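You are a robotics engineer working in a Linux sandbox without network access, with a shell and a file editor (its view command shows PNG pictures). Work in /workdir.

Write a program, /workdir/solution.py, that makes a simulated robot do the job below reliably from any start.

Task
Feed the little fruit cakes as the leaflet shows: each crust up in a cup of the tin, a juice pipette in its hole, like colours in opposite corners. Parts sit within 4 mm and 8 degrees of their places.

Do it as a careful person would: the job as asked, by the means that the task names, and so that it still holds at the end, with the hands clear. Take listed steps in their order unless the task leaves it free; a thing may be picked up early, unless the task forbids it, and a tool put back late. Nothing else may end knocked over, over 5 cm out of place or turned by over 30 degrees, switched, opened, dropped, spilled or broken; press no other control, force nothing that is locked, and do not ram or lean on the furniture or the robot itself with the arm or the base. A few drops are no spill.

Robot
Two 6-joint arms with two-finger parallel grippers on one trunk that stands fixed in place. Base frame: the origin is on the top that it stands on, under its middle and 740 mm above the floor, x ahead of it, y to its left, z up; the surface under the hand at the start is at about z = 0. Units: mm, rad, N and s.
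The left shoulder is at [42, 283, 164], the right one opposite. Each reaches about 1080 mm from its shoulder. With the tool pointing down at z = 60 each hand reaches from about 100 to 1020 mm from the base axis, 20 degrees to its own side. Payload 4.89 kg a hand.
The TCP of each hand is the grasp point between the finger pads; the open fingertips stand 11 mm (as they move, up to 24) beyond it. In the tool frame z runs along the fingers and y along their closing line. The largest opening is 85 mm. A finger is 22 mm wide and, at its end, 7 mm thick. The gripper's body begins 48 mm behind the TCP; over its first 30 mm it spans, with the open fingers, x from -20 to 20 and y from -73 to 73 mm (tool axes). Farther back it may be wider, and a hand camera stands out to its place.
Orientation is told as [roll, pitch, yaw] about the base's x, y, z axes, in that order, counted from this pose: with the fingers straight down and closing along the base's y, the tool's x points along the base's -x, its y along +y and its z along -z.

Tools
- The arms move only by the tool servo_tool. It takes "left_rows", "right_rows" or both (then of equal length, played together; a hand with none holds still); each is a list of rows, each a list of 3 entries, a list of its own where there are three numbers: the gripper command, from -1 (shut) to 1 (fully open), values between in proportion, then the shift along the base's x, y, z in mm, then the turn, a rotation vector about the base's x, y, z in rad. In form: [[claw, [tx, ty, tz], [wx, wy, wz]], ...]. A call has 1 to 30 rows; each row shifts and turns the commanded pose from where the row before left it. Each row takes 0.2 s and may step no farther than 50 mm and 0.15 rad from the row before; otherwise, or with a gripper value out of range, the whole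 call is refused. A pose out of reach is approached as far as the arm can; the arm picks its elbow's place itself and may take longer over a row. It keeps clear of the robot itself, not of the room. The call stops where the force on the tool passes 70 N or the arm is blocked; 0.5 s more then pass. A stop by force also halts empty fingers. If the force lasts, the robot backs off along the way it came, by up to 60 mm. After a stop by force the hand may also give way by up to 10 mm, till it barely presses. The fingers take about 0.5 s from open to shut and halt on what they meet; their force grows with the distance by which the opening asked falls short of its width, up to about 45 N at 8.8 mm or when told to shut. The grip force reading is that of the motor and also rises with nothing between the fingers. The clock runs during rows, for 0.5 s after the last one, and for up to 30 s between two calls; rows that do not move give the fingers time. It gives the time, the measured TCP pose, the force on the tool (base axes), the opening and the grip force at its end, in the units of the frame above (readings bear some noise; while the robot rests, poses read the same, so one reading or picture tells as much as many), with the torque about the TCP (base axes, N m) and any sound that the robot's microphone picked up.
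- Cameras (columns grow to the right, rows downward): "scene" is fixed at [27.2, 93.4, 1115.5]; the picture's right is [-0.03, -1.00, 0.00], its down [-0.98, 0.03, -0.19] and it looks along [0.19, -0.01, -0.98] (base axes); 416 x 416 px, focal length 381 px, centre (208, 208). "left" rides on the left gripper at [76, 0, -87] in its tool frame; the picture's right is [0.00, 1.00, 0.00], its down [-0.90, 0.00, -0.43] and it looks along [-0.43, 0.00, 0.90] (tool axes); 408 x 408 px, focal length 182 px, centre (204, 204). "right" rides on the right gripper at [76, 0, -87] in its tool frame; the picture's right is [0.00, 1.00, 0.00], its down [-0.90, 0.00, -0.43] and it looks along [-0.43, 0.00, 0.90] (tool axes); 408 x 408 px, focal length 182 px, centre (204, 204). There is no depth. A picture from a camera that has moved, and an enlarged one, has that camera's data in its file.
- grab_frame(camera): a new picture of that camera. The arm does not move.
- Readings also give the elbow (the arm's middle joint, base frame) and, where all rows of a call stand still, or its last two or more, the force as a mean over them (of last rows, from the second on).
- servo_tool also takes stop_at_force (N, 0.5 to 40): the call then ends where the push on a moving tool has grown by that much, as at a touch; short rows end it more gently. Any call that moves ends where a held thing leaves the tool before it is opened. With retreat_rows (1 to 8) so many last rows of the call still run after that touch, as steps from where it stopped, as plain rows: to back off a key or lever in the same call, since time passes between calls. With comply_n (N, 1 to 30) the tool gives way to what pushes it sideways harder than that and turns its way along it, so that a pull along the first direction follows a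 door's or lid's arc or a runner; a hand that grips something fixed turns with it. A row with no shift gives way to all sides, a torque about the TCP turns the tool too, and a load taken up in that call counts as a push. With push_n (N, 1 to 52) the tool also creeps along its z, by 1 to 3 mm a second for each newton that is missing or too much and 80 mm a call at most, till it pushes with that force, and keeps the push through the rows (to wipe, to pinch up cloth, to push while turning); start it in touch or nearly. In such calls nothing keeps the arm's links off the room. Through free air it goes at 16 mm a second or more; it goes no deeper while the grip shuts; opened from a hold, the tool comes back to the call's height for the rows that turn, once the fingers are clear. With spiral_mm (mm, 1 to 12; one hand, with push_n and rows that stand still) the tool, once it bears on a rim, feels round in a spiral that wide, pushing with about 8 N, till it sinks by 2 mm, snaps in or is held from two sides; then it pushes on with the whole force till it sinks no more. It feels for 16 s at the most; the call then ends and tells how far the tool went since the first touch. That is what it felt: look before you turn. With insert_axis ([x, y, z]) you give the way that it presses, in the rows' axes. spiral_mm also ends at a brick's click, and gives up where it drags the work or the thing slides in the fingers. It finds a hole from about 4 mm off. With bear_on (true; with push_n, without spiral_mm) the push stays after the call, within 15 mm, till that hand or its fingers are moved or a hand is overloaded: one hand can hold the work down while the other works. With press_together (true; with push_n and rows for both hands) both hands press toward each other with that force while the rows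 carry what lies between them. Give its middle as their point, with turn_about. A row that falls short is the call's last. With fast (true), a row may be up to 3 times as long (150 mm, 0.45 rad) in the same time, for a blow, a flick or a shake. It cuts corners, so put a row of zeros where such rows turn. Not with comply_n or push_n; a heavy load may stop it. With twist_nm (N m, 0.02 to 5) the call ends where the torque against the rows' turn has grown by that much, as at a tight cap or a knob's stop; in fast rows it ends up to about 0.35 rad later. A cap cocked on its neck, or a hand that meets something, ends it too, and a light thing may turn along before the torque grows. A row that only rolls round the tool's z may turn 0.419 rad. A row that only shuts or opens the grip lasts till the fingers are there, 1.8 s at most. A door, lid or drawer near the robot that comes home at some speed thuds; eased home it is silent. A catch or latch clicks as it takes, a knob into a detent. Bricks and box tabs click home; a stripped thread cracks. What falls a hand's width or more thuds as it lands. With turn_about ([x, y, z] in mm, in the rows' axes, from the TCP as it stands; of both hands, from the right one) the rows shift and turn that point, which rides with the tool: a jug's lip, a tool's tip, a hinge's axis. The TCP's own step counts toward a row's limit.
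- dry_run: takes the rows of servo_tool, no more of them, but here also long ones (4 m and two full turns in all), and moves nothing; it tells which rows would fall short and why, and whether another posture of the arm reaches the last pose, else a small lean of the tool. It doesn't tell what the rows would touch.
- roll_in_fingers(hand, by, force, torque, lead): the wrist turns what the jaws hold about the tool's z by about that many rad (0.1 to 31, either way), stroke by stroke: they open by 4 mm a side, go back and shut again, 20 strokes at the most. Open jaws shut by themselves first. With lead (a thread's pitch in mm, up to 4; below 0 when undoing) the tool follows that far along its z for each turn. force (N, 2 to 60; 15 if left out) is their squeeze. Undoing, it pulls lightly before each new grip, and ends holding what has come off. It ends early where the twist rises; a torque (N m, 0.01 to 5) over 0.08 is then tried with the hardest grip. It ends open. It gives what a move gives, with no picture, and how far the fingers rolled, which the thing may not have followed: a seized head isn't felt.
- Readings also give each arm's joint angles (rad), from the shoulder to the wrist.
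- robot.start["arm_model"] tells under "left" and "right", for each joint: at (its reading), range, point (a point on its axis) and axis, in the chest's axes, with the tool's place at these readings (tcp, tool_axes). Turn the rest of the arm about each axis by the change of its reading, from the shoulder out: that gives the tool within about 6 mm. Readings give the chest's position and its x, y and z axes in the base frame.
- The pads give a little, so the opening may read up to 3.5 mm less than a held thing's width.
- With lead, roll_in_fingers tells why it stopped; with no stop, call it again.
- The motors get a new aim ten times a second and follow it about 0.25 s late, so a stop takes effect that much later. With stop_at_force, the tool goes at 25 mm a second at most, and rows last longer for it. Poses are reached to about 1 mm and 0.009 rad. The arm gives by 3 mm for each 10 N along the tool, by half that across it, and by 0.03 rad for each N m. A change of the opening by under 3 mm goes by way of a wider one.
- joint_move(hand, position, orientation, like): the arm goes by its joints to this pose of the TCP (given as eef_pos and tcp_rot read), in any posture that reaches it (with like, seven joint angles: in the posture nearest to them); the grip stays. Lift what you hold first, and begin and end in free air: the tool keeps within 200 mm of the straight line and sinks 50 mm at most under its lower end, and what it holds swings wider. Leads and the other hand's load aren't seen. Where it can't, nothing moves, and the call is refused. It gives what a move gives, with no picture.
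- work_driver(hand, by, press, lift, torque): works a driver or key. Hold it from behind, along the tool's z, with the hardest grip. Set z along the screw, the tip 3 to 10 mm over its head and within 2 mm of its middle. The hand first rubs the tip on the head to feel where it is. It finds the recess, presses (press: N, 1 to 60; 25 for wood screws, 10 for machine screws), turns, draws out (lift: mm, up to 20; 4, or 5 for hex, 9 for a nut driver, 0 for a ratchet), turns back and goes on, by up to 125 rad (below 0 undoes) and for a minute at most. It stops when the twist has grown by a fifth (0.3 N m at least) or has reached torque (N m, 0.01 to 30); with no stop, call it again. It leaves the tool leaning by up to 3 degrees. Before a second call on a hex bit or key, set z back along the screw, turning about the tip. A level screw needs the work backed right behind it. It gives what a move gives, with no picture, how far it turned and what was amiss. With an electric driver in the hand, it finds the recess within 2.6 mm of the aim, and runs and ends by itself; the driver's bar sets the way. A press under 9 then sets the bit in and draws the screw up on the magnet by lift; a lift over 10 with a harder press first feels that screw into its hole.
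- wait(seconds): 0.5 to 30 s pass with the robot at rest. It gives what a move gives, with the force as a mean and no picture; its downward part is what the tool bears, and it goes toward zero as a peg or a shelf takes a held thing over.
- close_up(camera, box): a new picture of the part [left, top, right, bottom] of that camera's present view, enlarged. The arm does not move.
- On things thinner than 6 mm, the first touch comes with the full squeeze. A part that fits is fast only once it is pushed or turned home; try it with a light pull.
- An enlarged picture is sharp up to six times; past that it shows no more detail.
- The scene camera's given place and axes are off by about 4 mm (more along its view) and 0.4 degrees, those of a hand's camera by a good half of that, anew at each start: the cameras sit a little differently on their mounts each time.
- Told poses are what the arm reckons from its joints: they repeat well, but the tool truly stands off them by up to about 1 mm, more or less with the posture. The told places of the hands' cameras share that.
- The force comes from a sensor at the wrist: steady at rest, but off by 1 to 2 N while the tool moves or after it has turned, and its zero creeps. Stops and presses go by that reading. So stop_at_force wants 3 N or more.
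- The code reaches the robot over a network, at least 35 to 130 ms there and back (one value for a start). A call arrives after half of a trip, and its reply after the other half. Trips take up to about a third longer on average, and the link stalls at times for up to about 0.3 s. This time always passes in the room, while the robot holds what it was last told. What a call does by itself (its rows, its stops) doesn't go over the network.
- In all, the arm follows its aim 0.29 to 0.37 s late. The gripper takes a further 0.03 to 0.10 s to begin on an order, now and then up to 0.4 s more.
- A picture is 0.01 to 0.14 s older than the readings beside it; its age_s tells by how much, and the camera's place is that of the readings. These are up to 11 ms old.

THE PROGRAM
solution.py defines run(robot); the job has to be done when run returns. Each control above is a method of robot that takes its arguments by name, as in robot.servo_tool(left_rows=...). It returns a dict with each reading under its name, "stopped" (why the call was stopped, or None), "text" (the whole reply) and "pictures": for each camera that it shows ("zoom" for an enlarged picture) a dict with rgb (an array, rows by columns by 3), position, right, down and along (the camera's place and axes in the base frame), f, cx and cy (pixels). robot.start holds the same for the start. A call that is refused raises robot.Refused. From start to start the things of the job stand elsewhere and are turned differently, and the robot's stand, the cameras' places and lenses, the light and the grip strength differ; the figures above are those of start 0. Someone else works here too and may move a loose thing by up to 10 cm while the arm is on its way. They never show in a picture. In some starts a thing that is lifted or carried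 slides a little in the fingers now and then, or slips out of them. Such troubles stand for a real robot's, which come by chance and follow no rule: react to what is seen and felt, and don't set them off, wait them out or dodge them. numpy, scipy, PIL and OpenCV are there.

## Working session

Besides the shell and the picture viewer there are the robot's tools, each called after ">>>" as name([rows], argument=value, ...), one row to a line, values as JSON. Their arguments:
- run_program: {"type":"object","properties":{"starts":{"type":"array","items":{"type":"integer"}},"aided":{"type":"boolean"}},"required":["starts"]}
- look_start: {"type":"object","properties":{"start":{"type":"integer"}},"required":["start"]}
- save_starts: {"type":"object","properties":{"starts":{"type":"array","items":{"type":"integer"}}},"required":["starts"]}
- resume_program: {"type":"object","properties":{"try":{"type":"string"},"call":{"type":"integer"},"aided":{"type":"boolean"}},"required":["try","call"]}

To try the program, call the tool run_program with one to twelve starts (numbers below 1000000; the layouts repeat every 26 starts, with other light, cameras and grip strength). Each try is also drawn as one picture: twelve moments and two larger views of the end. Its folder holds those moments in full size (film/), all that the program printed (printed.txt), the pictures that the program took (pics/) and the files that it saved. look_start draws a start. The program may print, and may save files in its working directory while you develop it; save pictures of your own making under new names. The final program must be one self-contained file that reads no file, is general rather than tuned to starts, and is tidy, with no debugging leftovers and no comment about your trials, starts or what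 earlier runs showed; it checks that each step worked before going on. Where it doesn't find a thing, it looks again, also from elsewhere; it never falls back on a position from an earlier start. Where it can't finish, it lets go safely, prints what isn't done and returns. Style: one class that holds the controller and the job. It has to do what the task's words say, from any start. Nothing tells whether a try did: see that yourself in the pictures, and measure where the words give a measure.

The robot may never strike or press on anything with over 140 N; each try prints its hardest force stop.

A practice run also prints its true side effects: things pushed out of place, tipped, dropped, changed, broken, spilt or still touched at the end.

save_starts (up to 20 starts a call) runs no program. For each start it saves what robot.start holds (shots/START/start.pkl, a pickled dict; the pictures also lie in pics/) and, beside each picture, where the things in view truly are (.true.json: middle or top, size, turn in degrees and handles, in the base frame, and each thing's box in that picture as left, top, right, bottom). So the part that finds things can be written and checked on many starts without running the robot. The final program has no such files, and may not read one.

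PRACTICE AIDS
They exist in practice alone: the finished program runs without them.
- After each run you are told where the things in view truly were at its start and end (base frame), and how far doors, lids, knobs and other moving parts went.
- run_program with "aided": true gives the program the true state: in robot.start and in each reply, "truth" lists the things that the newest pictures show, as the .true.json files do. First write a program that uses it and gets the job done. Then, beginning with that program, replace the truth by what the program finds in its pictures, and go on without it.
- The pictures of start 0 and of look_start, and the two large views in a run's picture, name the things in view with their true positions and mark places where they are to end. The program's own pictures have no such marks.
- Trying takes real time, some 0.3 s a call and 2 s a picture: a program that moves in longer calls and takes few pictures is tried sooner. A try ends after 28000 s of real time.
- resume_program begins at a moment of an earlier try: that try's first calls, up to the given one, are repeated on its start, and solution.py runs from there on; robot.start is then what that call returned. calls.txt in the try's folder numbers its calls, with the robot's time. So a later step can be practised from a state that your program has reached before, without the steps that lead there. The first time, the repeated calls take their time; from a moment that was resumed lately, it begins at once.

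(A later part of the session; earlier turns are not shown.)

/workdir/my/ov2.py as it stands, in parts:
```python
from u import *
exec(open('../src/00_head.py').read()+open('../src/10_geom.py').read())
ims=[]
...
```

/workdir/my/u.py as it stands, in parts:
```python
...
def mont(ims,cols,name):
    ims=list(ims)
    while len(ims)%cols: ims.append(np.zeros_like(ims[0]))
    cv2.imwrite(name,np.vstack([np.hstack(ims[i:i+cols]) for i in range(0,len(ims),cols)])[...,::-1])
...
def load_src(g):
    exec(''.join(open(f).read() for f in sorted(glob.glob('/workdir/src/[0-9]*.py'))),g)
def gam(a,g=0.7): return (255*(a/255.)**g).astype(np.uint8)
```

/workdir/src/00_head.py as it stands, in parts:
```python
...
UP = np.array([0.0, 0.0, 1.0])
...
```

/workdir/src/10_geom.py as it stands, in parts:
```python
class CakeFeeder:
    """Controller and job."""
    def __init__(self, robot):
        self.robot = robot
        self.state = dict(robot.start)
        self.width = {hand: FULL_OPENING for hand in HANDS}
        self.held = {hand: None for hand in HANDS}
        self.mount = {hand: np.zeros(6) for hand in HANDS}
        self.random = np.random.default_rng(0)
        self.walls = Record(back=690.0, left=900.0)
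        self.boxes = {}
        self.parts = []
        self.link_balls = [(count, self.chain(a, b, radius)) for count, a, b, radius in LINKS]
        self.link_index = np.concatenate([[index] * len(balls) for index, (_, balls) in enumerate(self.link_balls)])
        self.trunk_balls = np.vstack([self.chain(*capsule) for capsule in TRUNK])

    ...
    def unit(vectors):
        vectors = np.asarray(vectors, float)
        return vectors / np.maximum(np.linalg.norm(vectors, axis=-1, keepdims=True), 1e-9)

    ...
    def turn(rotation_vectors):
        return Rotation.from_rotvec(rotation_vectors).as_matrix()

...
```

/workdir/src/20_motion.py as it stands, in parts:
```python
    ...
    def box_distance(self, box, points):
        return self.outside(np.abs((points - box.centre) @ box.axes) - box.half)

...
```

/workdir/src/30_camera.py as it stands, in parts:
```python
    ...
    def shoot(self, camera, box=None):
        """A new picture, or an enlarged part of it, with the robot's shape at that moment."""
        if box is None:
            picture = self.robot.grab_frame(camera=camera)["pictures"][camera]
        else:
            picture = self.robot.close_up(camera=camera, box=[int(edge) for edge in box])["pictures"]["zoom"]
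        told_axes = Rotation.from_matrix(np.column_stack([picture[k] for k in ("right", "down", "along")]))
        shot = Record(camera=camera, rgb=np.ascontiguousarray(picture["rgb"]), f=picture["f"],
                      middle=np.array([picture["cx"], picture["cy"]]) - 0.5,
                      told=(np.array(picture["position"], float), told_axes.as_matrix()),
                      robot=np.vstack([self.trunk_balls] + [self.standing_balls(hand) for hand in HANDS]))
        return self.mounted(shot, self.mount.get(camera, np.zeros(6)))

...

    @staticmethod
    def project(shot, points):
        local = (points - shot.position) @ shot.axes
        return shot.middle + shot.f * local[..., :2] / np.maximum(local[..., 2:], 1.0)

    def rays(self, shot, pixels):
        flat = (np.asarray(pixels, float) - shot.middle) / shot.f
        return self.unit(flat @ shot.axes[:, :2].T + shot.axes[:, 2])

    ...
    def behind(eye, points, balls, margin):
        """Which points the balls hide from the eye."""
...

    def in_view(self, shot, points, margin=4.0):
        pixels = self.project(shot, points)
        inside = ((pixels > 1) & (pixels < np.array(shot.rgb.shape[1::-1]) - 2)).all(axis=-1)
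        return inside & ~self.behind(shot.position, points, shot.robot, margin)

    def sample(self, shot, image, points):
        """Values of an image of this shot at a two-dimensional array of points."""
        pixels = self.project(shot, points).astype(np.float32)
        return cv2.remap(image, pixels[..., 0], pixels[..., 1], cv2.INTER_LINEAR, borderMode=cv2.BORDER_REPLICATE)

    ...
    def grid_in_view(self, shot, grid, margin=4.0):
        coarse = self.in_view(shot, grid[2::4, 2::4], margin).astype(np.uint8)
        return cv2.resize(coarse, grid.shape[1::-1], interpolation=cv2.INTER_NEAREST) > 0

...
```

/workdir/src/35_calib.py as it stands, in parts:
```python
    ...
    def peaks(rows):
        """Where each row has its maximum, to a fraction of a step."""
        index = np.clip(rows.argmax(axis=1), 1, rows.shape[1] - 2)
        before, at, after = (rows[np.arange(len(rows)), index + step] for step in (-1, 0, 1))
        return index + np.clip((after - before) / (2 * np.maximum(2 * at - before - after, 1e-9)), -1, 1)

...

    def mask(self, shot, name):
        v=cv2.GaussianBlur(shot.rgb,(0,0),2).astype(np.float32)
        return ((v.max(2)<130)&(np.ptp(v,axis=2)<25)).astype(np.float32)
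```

```bash
cd /workdir/src; python3 - <<'E'
s=open('35_calib.py').read()
s=s[:s.index('    def mask(self')]
open('35_calib.py','w').write(s)
s=open('30_camera.py').read()
s=s.replace('''f=picture["f"],
                      middle=np.array([picture["cx"], picture["cy"]]) - 0.5,''','''f=picture["f"], masks={},
                      middle=np.array([picture["cx"], picture["cy"]]) - 0.5,''')
s=s.replace('''        return inside & ~self.behind(shot.position, points, shot.robot, margin)
''','''        if "leaflet" in self.boxes:
            inside &= ~self.behind_box(shot.position, points, self.boxes["leaflet"], 3.0)
        return inside & ~self.behind(shot.position, points, shot.robot, margin)
''')
s=s.replace('''    def in_view(self''','''    @staticmethod
    def behind_box(eye, points, box, margin):
        """Which points a box hides from the eye."""
        start, way = (eye - box.centre) @ box.axes, (points - eye) @ box.axes + 1e-9
        shares = np.stack([(side * (box.half + margin) - start) / way for side in (-1, 1)])
        return np.maximum(shares.min(axis=0).max(axis=-1), 0) < np.minimum(shares.max(axis=0).min(axis=-1), 1)

    def in_view(self''')
open('30_camera.py','w').write(s)
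s=open('10_geom.py').read()
s=s.replace('''        self.random =''','''        self.white = {}
        self.random =''')
open('10_geom.py','w').write(s)
E
cat >> 00_head.py <<'E'
# Convex pieces of each part: colour, and rings (height along the part's axis from its middle, radius).
BULB = [(-2.0, 2.5), (4.0, 7.3), (25.7, 7.3), (28.5, 6.75), (30.9, 5.15), (32.45, 2.8), (33.0, 0.1)]
STEM = [(-33.0, 1.0), (-30.0, 2.0), (-2.0, 2.0)]
SHAPE = {"cake": [("cake", [(-25.0, 23.0), (-23.5, 24.5), (18.0, 27.5), (22.5, 17.0), (25.0, 5.0)])],
         "apple": [("apple", BULB), ("white", STEM)], "grape": [("grape", BULB), ("white", STEM)]}
COUNT = {"cake": 4, "apple": 2, "grape": 2}
BULB_HEIGHT = 17.0
BOX_SIZE = {"tin": (172.0, 172.0, 27.0), "board": (176.0, 176.0, 18.0), "rack": (176.0, 48.0, 30.0)}
CUP_OFFSET = 42.0
LEAFLET_WIDTH, LEAFLET_HEIGHT, LEAFLET_SLOPE = 420.0, 297.0, np.radians(63)
E
cat > 40_vision.py <<'E'
    # ---------------------------------------------------------- finding things

    def mask(self, shot, name):
        """How much each pixel looks like a material, from 0 to 1."""
        if shot.camera not in self.white:
            pixels = shot.rgb.reshape(-1, 3).astype(np.float32)
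            pixels = pixels[np.ptp(pixels, axis=1) < 0.35 * pixels.max(axis=1)]
            brightness = pixels.mean(axis=1)
            self.white[shot.camera] = np.median(pixels[brightness > 0.6 * np.percentile(brightness, 97)], axis=0)
        if name not in shot.masks:
            blur = 0.6 if shot.f < 400 else 1.0
            balanced = (cv2.GaussianBlur(shot.rgb.astype(np.float32), (0, 0), blur) + 2) / self.white[shot.camera]
            hue, saturation, value = cv2.split(cv2.cvtColor(balanced, cv2.COLOR_RGB2HSV))
            channels = ((hue + 180) % 360 - 180, saturation, value)
            shot.masks[name] = np.minimum.reduce([np.interp(channel, limits, (0, 1, 1, 0)) for channel, limits
                                                  in zip(channels, COLOURS[name]) if limits]).astype(np.float32)
        return shot.masks[name]

    def evidence(self, shots, names, grid):
        """For each material, the share of the shots that show it at each point of a grid."""
        seen = [self.grid_in_view(shot, grid) for shot in shots]
        count = np.maximum(np.sum(seen, axis=0), 1)
        return [(sum(view * self.sample(shot, self.mask(shot, name), grid) for shot, view in zip(shots, seen))
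                 / count).astype(np.float32) for name in names]

    @staticmethod
    def best_match(grid, terms, yaws, reach, allowed=True):
        """Place, yaw and score where weighted regions (weight, map, test in the thing's own axes) match best."""
        step = grid[1, 0, 0] - grid[0, 0, 0]
        x, y = np.mgrid[-(reach // step):reach // step + 1, -(reach // step):reach // step + 1] * step
        best = (None, 0.0, -np.inf)
        for yaw in yaws:
            u, v = np.cos(yaw) * x + np.sin(yaw) * y, np.cos(yaw) * y - np.sin(yaw) * x
            score = 0.0
            for weight, values, region in terms:
                kernel = region(u, v).astype(np.float32)
                score = score + weight * cv2.filter2D(values, -1, kernel / kernel.sum(), borderType=cv2.BORDER_CONSTANT)
            score = score * allowed
            if score.max() > best[2]:
                best = (grid[np.unravel_index(score.argmax(), score.shape)], yaw, score.max())
        return best

    def find_walls(self, shots):
        """The walls stand where the dark table top ends, ahead and to the left."""
        grid = self.grid((50, -450), (900, 950), 4.0, 0)
        dark = cv2.blur(self.evidence(shots, ["table"], grid)[0], (3, 3)) > 0.6
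        labels = ndimage.label(ndimage.binary_opening(dark, iterations=2))[0]
        top = labels == np.bincount(labels[labels > 0], minlength=2).argmax()
        ahead, left = grid[top.sum(axis=1) > 35, 0, 0], grid[0, top.sum(axis=0) > 45, 1]
        if len(ahead) and len(left):
            self.walls = Record(back=ahead.max(), left=left.max())

    def find_leaflet(self, shots):
        """Finds the leaflet by its white lower edge on the dark table."""
        self.boxes.pop("leaflet", None)
        grid = self.grid((200, -500), (self.walls.back, self.walls.left), 4.0, 0)
        white, = self.evidence(shots, ["white"], grid)
        half = LEAFLET_WIDTH / 2
        foot, yaw, score = self.best_match(grid, [
            (1.0, white, lambda u, v: (u > 0) & (u < 16) & (np.abs(v) < half)),
            (-0.8, white, lambda u, v: (u < 0) & (u > -16) & (np.abs(v) < half)),
            (0.2, white, lambda u, v: (u > 0) & (u < 16) & (np.abs(np.abs(v) - half + 12) < 12)),
            (-0.2, white, lambda u, v: (u > 0) & (u < 16) & (np.abs(np.abs(v) - half - 12) < 12))],
            np.radians(np.arange(-40, 40, 1.0)), half + 30)
        if score > 0.45:
            axes = self.turn(yaw * UP) @ self.turn([0, -LEAFLET_SLOPE, 0])
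            self.boxes["leaflet"] = Record(centre=foot + axes[:, 0] * LEAFLET_HEIGHT / 2, axes=axes, margin=7.0,
                                           half=np.array([LEAFLET_HEIGHT / 2 + 3, half + 6, 3.0]))

    def find_box(self, name, shots):
        """Finds the tin, the board or the rack; tells whether it did."""
        length, width, height = BOX_SIZE[name]
        grid = self.grid((-100, -520), (self.walls.back, self.walls.left), 4.0, height)
        white, wood = self.evidence(shots, ["white", "wood"], grid)

        def band(low, high):
            return lambda u, v: np.abs(np.maximum(np.abs(u) - length / 2, np.abs(v) - width / 2)
                                       - (low + high) / 2) < (high - low) / 2

        def from_cup(u, v):
            return np.hypot(np.abs(u) - CUP_OFFSET, np.abs(v) - CUP_OFFSET)

        terms = {"tin": [(1.0, white, lambda u, v: band(-90, -2)(u, v) & (from_cup(u, v) > 32)),
                         (-0.8, white, lambda u, v: from_cup(u, v) < 25), (-0.4, white, band(2, 12))],
                 "board": [(0.6, white, band(-90, -8)), (0.8, wood, band(-7, 0)), (-0.5, white, band(0, 12))],
                 "rack": [(1.2, wood, band(-30, 0)), (-0.5, wood, band(0, 12))]}[name]
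        yaws = np.radians(np.arange(-45, 45 if length == width else 135, 3.0))
        top, yaw, score = self.best_match(grid, terms, yaws, 140)
        box = Record(centre=top - UP * height / 2, axes=self.turn(yaw * UP), half=np.array(BOX_SIZE[name]) / 2,
                     margin=0.5, score=score)
        if score < 0.4:
            return False
        box.q = self.fit_box(box, shots, "white" if name == "tin" else "light") if name != "rack" else 0
        self.boxes[name] = box
        return True

    def find_parts(self, kind, shots):
        """Rough places of the cakes, or of the bulbs of one colour."""
        radius, heights, needed = (22.0, (25, 43), 0.55) if kind == "cake" else (6.0, (8, 24, 36, 55, 73), 0.3)
        grids = [self.grid((-100, -520), (self.walls.back, self.walls.left), 3.0, height) for height in heights]
        disc = (np.hypot(*np.mgrid[-8:9, -8:9]) * 3.0 <= radius).astype(np.float32)
        scores = np.array([cv2.filter2D(self.evidence(shots, [kind], grid)[0], -1, disc / disc.sum())
                           for grid in grids])
        scores = ndimage.gaussian_filter(scores, (0, 1, 1))
        parts = []
        while len(parts) < COUNT[kind]+1 and scores.max() > 0.01:
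            level, i, j = np.unravel_index(scores.argmax(), scores.shape)
            spot = grids[level][i, j]
            parts.append(Record(kind=kind, centre=spot - (kind != "cake") * BULB_HEIGHT * UP, axis=UP, exact=False, score=scores.max()))
            scores[:, np.linalg.norm((grids[0] - spot)[..., :2], axis=-1) < radius + 22] = 0
        return parts

    # ------------------------------------------------------------ exact fitting

    def edge_offsets(self, shot, name, points, normals, reach):
        """How far (mm) the edge of a material lies outside each outline point; NaN where none shows."""
        scale = shot.f / ((points - shot.position) @ shot.axes[:, 2])
        step = max(reach / 12, 0.4 / np.median(scale))
        spread = np.arange(-18, 19) * step * scale[:, None]
        pixels = (self.project(shot, points)[:, None] + spread[..., None] * normals[:, None]).astype(np.float32)
        values = cv2.remap(self.mask(shot, name), pixels[..., 0], pixels[..., 1], cv2.INTER_LINEAR,
                           borderMode=cv2.BORDER_REPLICATE)
        drop = ndimage.correlate1d(values, [1 / 6] * 6 + [0] + [-1 / 6] * 6, axis=1)[:, 6:-6]
        strength = drop * (1 - 0.3 * np.linspace(-1, 1, drop.shape[1]) ** 2)
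        if reach <= FINE_REACH:
            colours = cv2.remap(shot.rgb, pixels[..., 0], pixels[..., 1], cv2.INTER_LINEAR).astype(np.float32)
            slope = np.linalg.norm(ndimage.gaussian_filter1d(colours, 2.0, axis=1, order=1), axis=2)[:, 6:-6]
            strength = slope * np.clip(3 * drop / np.maximum(drop.max(axis=1, keepdims=True), 0.01), 0, 1)
        return np.where(drop.max(axis=1) > 0.35, (self.peaks(strength) - 12) * step, np.nan)

    def edge_equations(self, shot, name, points, normals, reach, centre):
        """Rows that tie a small shift and turn of the points about the centre to the measured edge offsets."""
        if len(points) == 0:
            return np.zeros((0, 7))
        local = (points - shot.position) @ shot.axes
        pull = np.column_stack([normals, -(normals * local[:, :2]).sum(axis=1) / local[:, 2]]) @ shot.axes.T
        return np.column_stack([pull, np.cross(points - centre, pull),
                                self.edge_offsets(shot, name, points, normals, reach)])

    @staticmethod
    def solve_edges(equations, reach, sigma, drift):
        """The robust shift and turn for edge equations, held softly to where the fit began."""
        equations = equations[~np.isnan(equations[:, 6])]
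        matrix, offsets, change = equations[:, :6], equations[:, 6], np.zeros(6)
        stiffness = (max(reach / 3, 1.0) / np.asarray(sigma)) ** 2
        for _ in range(5):
            weighted = matrix.T / (1 + ((offsets - matrix @ change) / (reach / 4)) ** 2)
            change = np.linalg.solve(weighted @ matrix + np.diag(stiffness), weighted @ offsets - stiffness * drift)
        return change

    def fit_box(self, box, shots, name):
        """Lays the upper edge of a box on the shots; returns the share of its edge that agrees."""
        signs = np.array([[1, 0], [0, 1], [-1, 0], [0, -1]])
        outward = np.repeat(np.column_stack([signs, np.zeros(4)]), 20, axis=0)
        local = (outward + np.cross(UP, outward) * np.tile(np.linspace(-0.8, 0.8, 20), 4)[:, None] + UP) * box.half
        cakes = np.array([[*part.centre, 36.0] for part in self.parts if part.kind == "cake"]).reshape(-1, 4)
        for reach in (9.0, 5.0, 3.0):
            points, equations = box.centre + local @ box.axes.T, []
            along = np.cross(UP, outward) @ box.axes.T
            for shot in shots:
                normals = self.unit(self.project(shot, points + along) - self.project(shot, points)) @ [[0, 1], [-1, 0]]
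                seen = self.in_view(shot, points) & ~self.behind(shot.position, points, cakes, 0.0)
                equations.append(self.edge_equations(shot, name, points[seen], normals[seen], reach, box.centre))
            equations = np.vstack(equations)
            change = self.solve_edges(equations, reach, [10, 10, 1e-4, 1e-6, 1e-6, 0.1], 0.0)
            box.centre, box.axes = box.centre + change[:3], self.turn(change[3:]) @ box.axes
        return (np.abs(equations[:, 6]) < 1.5).sum() / max(len(equations), 30)

    def outline(self, shot, part, rings):
        """Points on the outline of a convex piece, their outward normals in the picture, and the outline itself."""
        across = np.linalg.svd(part.axis[None])[2][1:]
        angles = np.linspace(0, 2 * np.pi, 48, endpoint=False)
        circle = np.column_stack([np.cos(angles), np.sin(angles)]) @ across
        points = np.vstack([part.centre + height * part.axis + radius * circle for height, radius in rings])
        pixels = self.project(shot, points)
        order = cv2.convexHull(pixels.astype(np.float32), returnPoints=False)[:, 0]
        order = np.append(order, order[0])
        sides = np.diff(pixels[order], axis=0)
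        walked = np.append(0, np.cumsum(np.linalg.norm(sides, axis=1)))
        stops = np.linspace(0, walked[-1], 72, endpoint=False)
        spaced = np.column_stack([np.interp(stops, walked, column) for column in points[order].T])
        normals = self.unit(sides[np.searchsorted(walked, stops, side="right") - 1]) @ [[0, -1], [1, 0]]
        return spaced, normals, pixels[order].astype(np.float32)

    def part_equations(self, shot, part, reach, in_hand):
        outlines = [self.outline(shot, part, rings) for _, rings in SHAPE[part.kind]]
        equations = []
        for (name, _), (points, normals, hull) in zip(SHAPE[part.kind], outlines):
            seen = np.ones(len(points), bool)
            if not in_hand:
                seen = self.in_view(shot, points, 2.0)
                for box in self.boxes.values():
                    if self.box_distance(box, part.centre) < 60:
                        seen &= ~self.behind_box(shot.position, points, box, -1.0)
            for other in (outline[2] for outline in outlines if outline[2] is not hull):
                seen &= [cv2.pointPolygonTest(other, pixel, True) < -2 for pixel in self.project(shot, points)]
            equations.append(self.edge_equations(shot, name, points[seen], normals[seen], reach, part.centre))
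        return np.vstack(equations)

    def fit_part(self, guess, shots, sigma=(20.0, 20.0, 20.0, 1.0), reach=12.0, in_hand=False):
        """Lays a part's outline on the shots; its quality is the share of the outline that agrees."""
        part = Record(kind=guess.kind, centre=guess.centre, axis=guess.axis, exact=True)
        reaches = [size for size in (12.0, 12.0, 8.0, 5.0, 5.0, 3.0, 3.0) if size <= reach] + [FINE_REACH] * 3
        for reach in reaches:
            equations = np.vstack([self.part_equations(shot, part, reach, in_hand) for shot in shots])
            drift = np.append(part.centre - guess.centre, np.cross(guess.axis, part.axis))
            equations[:, 3:6] -= np.outer(equations[:, 3:6] @ part.axis, part.axis)
            change = self.solve_edges(equations, reach, [*sigma, sigma[3], sigma[3]], drift)
            part.centre, part.axis = part.centre + change[:3], self.turn(change[3:]) @ part.axis
        part.quality = np.nansum(np.exp(-(equations[:, 6] / 0.6) ** 2)) / max(len(equations), 30)
        part.eq=equations
        return part

E
cat >> 00_head.py <<'E'
FINE_REACH = 1.5
# Soft limits (none, full, full, none) of hue in degrees, saturation and brightness relative to white paper.
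COLOURS = {"cake": ((-2, 6, 22, 26), (0.3, 0.55, 2, 3), None),
           "apple": ((20, 24, 42, 48), (0.58, 0.74, 2, 3), (0.3, 0.5, 8, 9)),
           "grape": ((-50, -38, -2, 8), (0.22, 0.42, 2, 3), (0.04, 0.1, 8, 9)),
           "wood": ((20, 26, 42, 50), (0.2, 0.33, 2, 3), (0.3, 0.55, 8, 9)),
           "white": (None, (-2, -1, 0.17, 0.28), (0.58, 0.85, 8, 9)),
           "light": (None, (-2, -1, 0.62, 0.72), (0.5, 0.75, 8, 9)),
           "table": (None, (-2, -1, 0.2, 0.3), (-2, -1, 0.55, 0.8))}
E
cd ../my; cat > t6.py <<'E'
from u import *
import time
load_src(globals())
D=pickle.load(open('D.pkl','rb')); C={}
for i,o in D.items():
    c=CakeFeeder(Record(start=start(i%26))); S=o['survey']; t=time.time()
    for s in S+[s for p,Z in o['parts'] for s in Z]: s.masks={}
    c.find_walls(S); c.find_leaflet(S)
    th=lambda n:[t for t in o['T'] if n in t['name']]
    L=th('leaf')[0]; b=c.boxes['leaflet']; R=c.turn([0,0,np.radians(L['yaw']+90)])
    print(i,c.walls.back,c.walls.left,'leaf',((b.centre-L['centre'])@R)[:2].round(),round(np.degrees(np.arctan2(b.axes[1,0],b.axes[0,0]))-L['yaw']-90),end=' ')
    for n in BOX_SIZE:
        if not c.find_box(n,S): print('NO',n); continue
        b=c.boxes[n]; T=th(n)
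        if T: print(n,'%.2f %.2f'%(b.score,b.q),(b.centre-T[0]['centre'])[:2].round(1),round((np.degrees(np.arctan2(b.axes[1,0],b.axes[0,0]))-T[0]['yaw']+45)%90-45),end=' ')
    print('\n    ',end='')
    for k in COUNT:
        P=c.find_parts(k,S); T=th('little' if k=='cake' else k)
        print(k,' '.join('%.2f/%d'%(p.score,min([np.linalg.norm(p.centre-t['centre']) for t in T]+[999])) for p in P),end=' ')
    print('%.1fs'%(time.time()-t)); C[i]=(c.walls,c.boxes,c.white)
    for s in S: s.masks={}
pickle.dump(C,open('C.pkl','wb'))
E
python3 t6.py
```

```text
26 754.0 718.0 leaf [-26.  -2.] 0 tin 0.89 0.97 [0.1 0.1] 0 board 1.05 0.78 [-1.1 -1.1] 0 rack 1.03 0.00 [2. 1.] 4 
    cake 1.00/1 1.00/11 1.00/18 1.00/3 0.57/38 apple 0.74/2 0.62/3 0.39/352 grape 0.41/1 0.39/1 0.23/349 6.5s
29 698.0 618.0 leaf [-28.  -1.] 0 tin 0.98 0.85 [ 0.2 -0.4] 1 rack 0.99 0.00 [1. 0.] 0 
    cake 1.00/9 1.00/1 1.00/5 0.99/3 0.69/43 apple 0.74/20 0.57/3 0.57/50 grape 0.31/19 0.26/19 0.18/38 5.6s
31 742.0 566.0 leaf [-29.  -2.] 0 tin 0.96 0.90 [-0.7 -0.2] 0 rack 1.00 0.00 [ 2. -2.] -2 
    cake 1.00/8 1.00/3 1.00/4 0.99/2 0.44/49 apple 0.75/19 0.64/2 0.26/52 grape 0.44/19 0.41/19 0.32/58 5.8s
32 746.0 562.0 leaf [-26.  -1.] 0 tin 0.95 0.99 [-0.  -0.4] 0 board 0.92 0.83 [-0.3 -0.4] 0 rack 1.00 0.00 [2. 0.] -2 
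    cake 1.00/5 1.00/18 1.00/1 1.00/2 0.40/42 apple 0.63/2 0.47/2 0.37/54 grape 0.40/19 0.34/3 0.29/39 5.7s
36 750.0 662.0 leaf [-27.  -1.] -1 tin 0.82 0.87 [-0.2 -1.5] -1 board 0.87 0.75 [ 0.8 -2.2] 0 rack 1.01 0.00 [-2.  0.] 0 
    cake 1.00/1 1.00/1 1.00/3 0.99/3 0.55/49 apple 0.62/1 0.61/2 0.36/559 grape 0.50/3 0.46/4 0.32/47 6.1s
37 702.0 666.0 leaf [-29.   5.] 0 tin 0.94 0.96 [-2.   0.7] 0 board 0.89 0.90 [-1.9  0.1] 0 rack 1.05 0.00 [-1.  3.] -1 
    cake 1.00/18 1.00/18 1.00/3 0.98/3 0.49/49 apple 0.67/4 0.62/6 0.36/53 grape 0.54/2 0.44/1 0.28/45 5.7s
39 746.0 674.0 leaf [-28.  -6.] 0 tin 0.88 0.80 [-0.2 -1.2] 0 board 0.79 0.59 [-0.6 -1.4] 0 rack 1.01 0.00 [-1.  2.] 0 
    cake 1.00/18 1.00/3 0.99/1 0.99/2 0.51/50 apple 0.66/1 0.64/4 0.29/40 grape 0.53/1 0.50/1 0.22/64 6.5s
41 694.0 622.0 leaf [-28.  -7.] -1 tin 0.96 0.95 [ 0.3 -0. ] 0 board 1.00 0.89 [-0.1 -0.4] 0 rack 1.01 0.00 [ 2. -2.] 0 
    cake 1.00/18 1.00/1 1.00/18 1.00/1 0.44/47 apple 0.70/18 0.68/4 0.41/53 grape 0.51/19 0.42/3 0.35/61 5.9s
42 750.0 674.0 leaf [-27.   6.] -1 tin 0.96 0.92 [-1.   0.8] 0 board 0.87 0.77 [-0.5  0.5] 0 rack 1.00 0.00 [-2.  0.] 0 
    cake 1.00/18 1.00/18 1.00/1 0.99/0 0.40/48 apple 0.74/4 0.68/4 0.36/39 grape 0.52/3 0.51/3 0.27/64 6.7s
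44 738.0 294.0 leaf [ -33. -153.] -3 tin 0.85 0.79 [-0.5 -1.6] 0 board 0.63 0.83 [ 0.1 -1.4] 0 rack 0.95 0.00 [1. 1.] -1 
    cake 1.00/0 0.44/34 0.25/44 0.22/44 0.19/44 apple 0.69/1 0.54/3 0.28/40 grape 0.42/3 0.39/3 0.24/45 4.6s
45 686.0 614.0 leaf [-29.   0.] -1 tin 0.87 0.63 [-0.1  0.4] 0 board 0.87 0.76 [-0.2  0.7] 0 rack 0.99 0.00 [0. 0.] -1 
    cake 1.00/18 1.00/1 1.00/18 0.99/1 0.41/47 apple 0.75/18 0.51/5 0.41/55 grape 0.20/49 0.13/1 0.12/389 5.3s
48 730.0 774.0 leaf [-27.   2.] 0 tin 0.90 0.94 [-0.2 -0.5] 0 board 0.87 0.66 [ 0.5 -1.6] 0 rack 1.04 0.00 [0. 1.] -1 
    cake 1.00/2 1.00/1 1.00/18 1.00/6 0.59/46 apple 0.70/2 0.60/4 0.30/39 grape 0.55/1 0.50/1 0.25/44 6.2s
```

```bash
cd /workdir/my; cat > t7.py <<'E'
from u import *
import time
load_src(globals())
D=pickle.load(open('D.pkl','rb')); C=pickle.load(open('C.pkl','rb')); ims=[]; prof={'cake':[],'pip':[]}
for i,o in D.items():
    c=CakeFeeder(Record(start=start(i%26))); c.walls,c.boxes,c.white=C[i]; print(i,end=' ')
    if i==44: c.boxes={}
    for p,S in o['parts']:
        for s in S: s.masks={}
        T=min(o['T'],key=lambda t:np.linalg.norm(p.centre-t['centre']))
        if p.kind=='cake':
            axes=[UP,-UP]+[np.array([np.cos(a),np.sin(a),0]) for a in np.radians(range(0,360,45))]
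            g=p.centre+np.random.randn(3)*3; g[2]=33
            F=sorted([c.fit_part(Record(kind='cake',centre=g,axis=a),S) for a in axes],key=lambda f:-f.quality)
            f=F[0]; q2=max([g.quality for g in F if g.axis@f.axis<.8]+[0])
        else: f=c.fit_part(Record(kind=p.kind,centre=p.centre+np.random.randn(3)*2,axis=UP),S,reach=5,sigma=(20,20,20,.03)); q2=0
        print('%s %.2f/%.2f'%(p.kind[0],f.quality,q2),'(%.1f %.1f %.1f)'%tuple(f.centre-T['centre']),'%d/%d'%(np.degrees(np.arccos(f.axis[2])),T['tilt']),end=' | ')
        for s in S:
            im=gam(s.rgb)
            for n,r in SHAPE[f.kind]:
                P,N,_=c.outline(s,f,r); e=c.edge_offsets(s,n,P,N,1.5)
                if f.quality>.4 and n!='white': prof['cake' if n=='cake' else 'pip'].append(np.column_stack([(P-f.centre)@f.axis,e]))
                for u,x in zip(c.project(s,P),e): cv2.circle(im,tuple(np.round(u).astype(int)),3,(0,255,0) if abs(x)<.6 else (0,100,255) if np.isnan(x) else (255,255,255),-1)
            ims.append((f.quality,cv2.resize(im,(200,200),interpolation=cv2.INTER_AREA))); s.masks={}
    print()
mont([a for q,a in sorted(ims,key=lambda x:x[0])[:18]],6,'a.png')
for k,v in prof.items():
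    v=np.vstack(v); v=v[~np.isnan(v[:,1])]; b=np.round(v[:,0]/3)*3
    print(k,' '.join('%d:%.2f'%(z,np.median(v[b==z,1])) for z in np.unique(b)))
E
time python3 t7.py
```

```text
26 a 0.88/0.00 (-0.1 -0.5 0.7) 1/2 | g 0.61/0.00 (0.2 -0.7 0.6) 1/2 | c 0.93/0.47 (0.2 0.1 0.2) 0/0 | c 0.87/0.37 (-0.5 0.4 1.2) 85/86 | c 0.84/0.38 (-0.5 -0.4 0.4) 26/27 | c 0.86/0.37 (-0.1 -0.4 1.4) 85/86 | 
29 a 0.83/0.00 (-0.5 0.0 1.0) 1/2 | g 0.47/0.00 (-1.2 -0.9 0.2) 0/2 | c 0.81/0.45 (-0.6 -0.9 0.2) 1/0 | c 0.83/0.41 (-0.4 -1.0 0.7) 0/0 | c 0.76/0.46 (0.2 -0.5 -0.2) 0/0 | c 0.69/0.39 (-0.3 -0.9 0.6) 26/28 | 
31 a 0.88/0.00 (-0.7 -0.3 0.7) 0/2 | a 0.79/0.00 (-0.2 -0.8 1.1) 1/2 | c 0.94/0.46 (0.0 -0.2 0.2) 0/0 | c 0.93/0.47 (-0.3 -1.0 0.1) 0/0 | c 0.93/0.52 (-0.2 -0.1 -0.1) 0/0 | c 0.87/0.44 (-0.0 -0.7 -0.0) 25/26 | 
32 a 0.87/0.00 (0.1 -0.4 0.5) 1/2 | g 0.58/0.00 (-0.5 -1.8 -0.0) 0/2 | c 0.92/0.49 (-0.2 -0.9 0.1) 0/0 | c 0.92/0.48 (0.0 -0.8 -0.1) 0/0 | c 0.85/0.43 (0.7 -1.2 0.6) 85/86 | c 0.95/0.52 (0.7 -1.2 -0.2) 0/0 | 
36 a 0.88/0.00 (-1.2 -1.0 0.5) 1/2 | g 0.56/0.00 (-0.5 -1.0 0.5) 0/2 | c 0.89/0.45 (-0.5 -0.4 -0.8) 0/0 | c 0.87/0.47 (-0.6 -1.2 -0.6) 0/0 | c 0.93/0.41 (-0.3 -1.2 -0.2) 87/88 | c 0.90/0.42 (0.1 -0.8 0.1) 179/180 | 
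37 a 0.80/0.00 (-1.9 0.9 -0.2) 0/2 | g 0.54/0.00 (-1.5 -0.0 0.3) 0/2 | c 0.89/0.47 (-0.7 0.6 -0.2) 0/0 | c 0.92/0.51 (-0.9 0.6 0.1) 0/0 | c 0.88/0.45 (-1.3 0.2 -0.1) 0/0 | c 0.92/0.47 (-0.7 -0.5 0.3) 179/180 | 
39 a 0.88/0.00 (0.8 -0.6 0.3) 0/2 | g 0.58/0.00 (-0.5 -1.2 0.0) 0/2 | c 0.90/0.54 (0.4 0.0 -0.2) 0/0 | c 0.88/0.35 (0.3 0.1 -0.1) 0/0 | c 0.94/0.51 (-0.6 -0.8 -0.5) 0/0 | c 0.93/0.52 (-0.3 -0.5 -0.3) 0/0 | 
41 a 0.80/0.00 (0.6 0.2 0.6) 1/2 | g 0.64/0.00 (0.2 0.2 0.6) 0/2 | c 0.89/0.41 (0.8 0.2 0.1) 0/0 | c 0.90/0.33 (0.4 0.2 0.3) 0/0 | c 0.77/0.37 (0.1 0.2 0.0) 0/0 | c 0.83/0.43 (0.7 0.4 1.1) 85/86 | 
42 a 0.86/0.00 (-0.9 0.6 0.6) 0/2 | g 0.57/0.00 (-0.4 0.5 0.9) 1/2 | c 0.83/0.48 (-0.0 0.8 -0.2) 0/0 | c 0.87/0.46 (0.0 0.4 -0.1) 0/0 | c 0.76/0.44 (-0.3 0.8 -0.1) 0/0 | c 0.96/0.49 (0.1 1.0 -0.1) 0/0 | 
44 g 0.34/0.00 (-0.1 -2.4 0.9) 0/2 | a 0.49/0.00 (0.2 -1.2 1.1) 1/2 | c 0.85/0.45 (-0.1 -1.3 -0.4) 0/0 | c 0.89/0.43 (0.4 -1.1 0.1) 0/0 | c 0.77/0.48 (0.9 -0.9 0.1) 84/86 | c 0.89/0.46 (0.9 -1.0 0.3) 0/0 | 
45 a 0.80/0.00 (-0.1 0.7 0.1) 0/2 | g 0.49/0.00 (-0.3 -0.1 -0.2) 0/2 | c 0.89/0.43 (0.2 0.5 -0.5) 0/0 | c 0.83/0.47 (0.5 0.5 -0.4) 0/0 | c 0.82/0.40 (0.1 0.5 -0.3) 0/0 | c 0.84/0.43 (0.3 0.5 0.1) 0/0 | 
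48 a 0.87/0.00 (0.3 0.6 0.7) 1/2 | g 0.58/0.00 (-0.1 -0.2 0.5) 1/2 | c 0.89/0.48 (0.1 0.3 -0.6) 0/0 | c 0.87/0.44 (0.1 0.0 -0.5) 0/0 | c 0.94/0.43 (-0.0 0.6 -0.4) 0/0 | c 0.89/0.47 (0.8 0.3 0.1) 85/86 | 
cake -24:0.03 -21:0.04 -18:0.08 -15:0.06 -12:0.13 -9:0.11 -6:0.12 -3:0.13 0:0.08 3:0.12 6:0.12 9:0.14 12:0.15 15:0.25 18:0.05 21:0.41 24:0.40
pip 3:-0.26 6:-0.02 9:-0.01 12:0.01 15:0.07 18:0.12 21:0.13 24:0.14 27:0.06 30:-0.09
real	0m18.768s
user	0m17.946s
sys	0m0.915s
```

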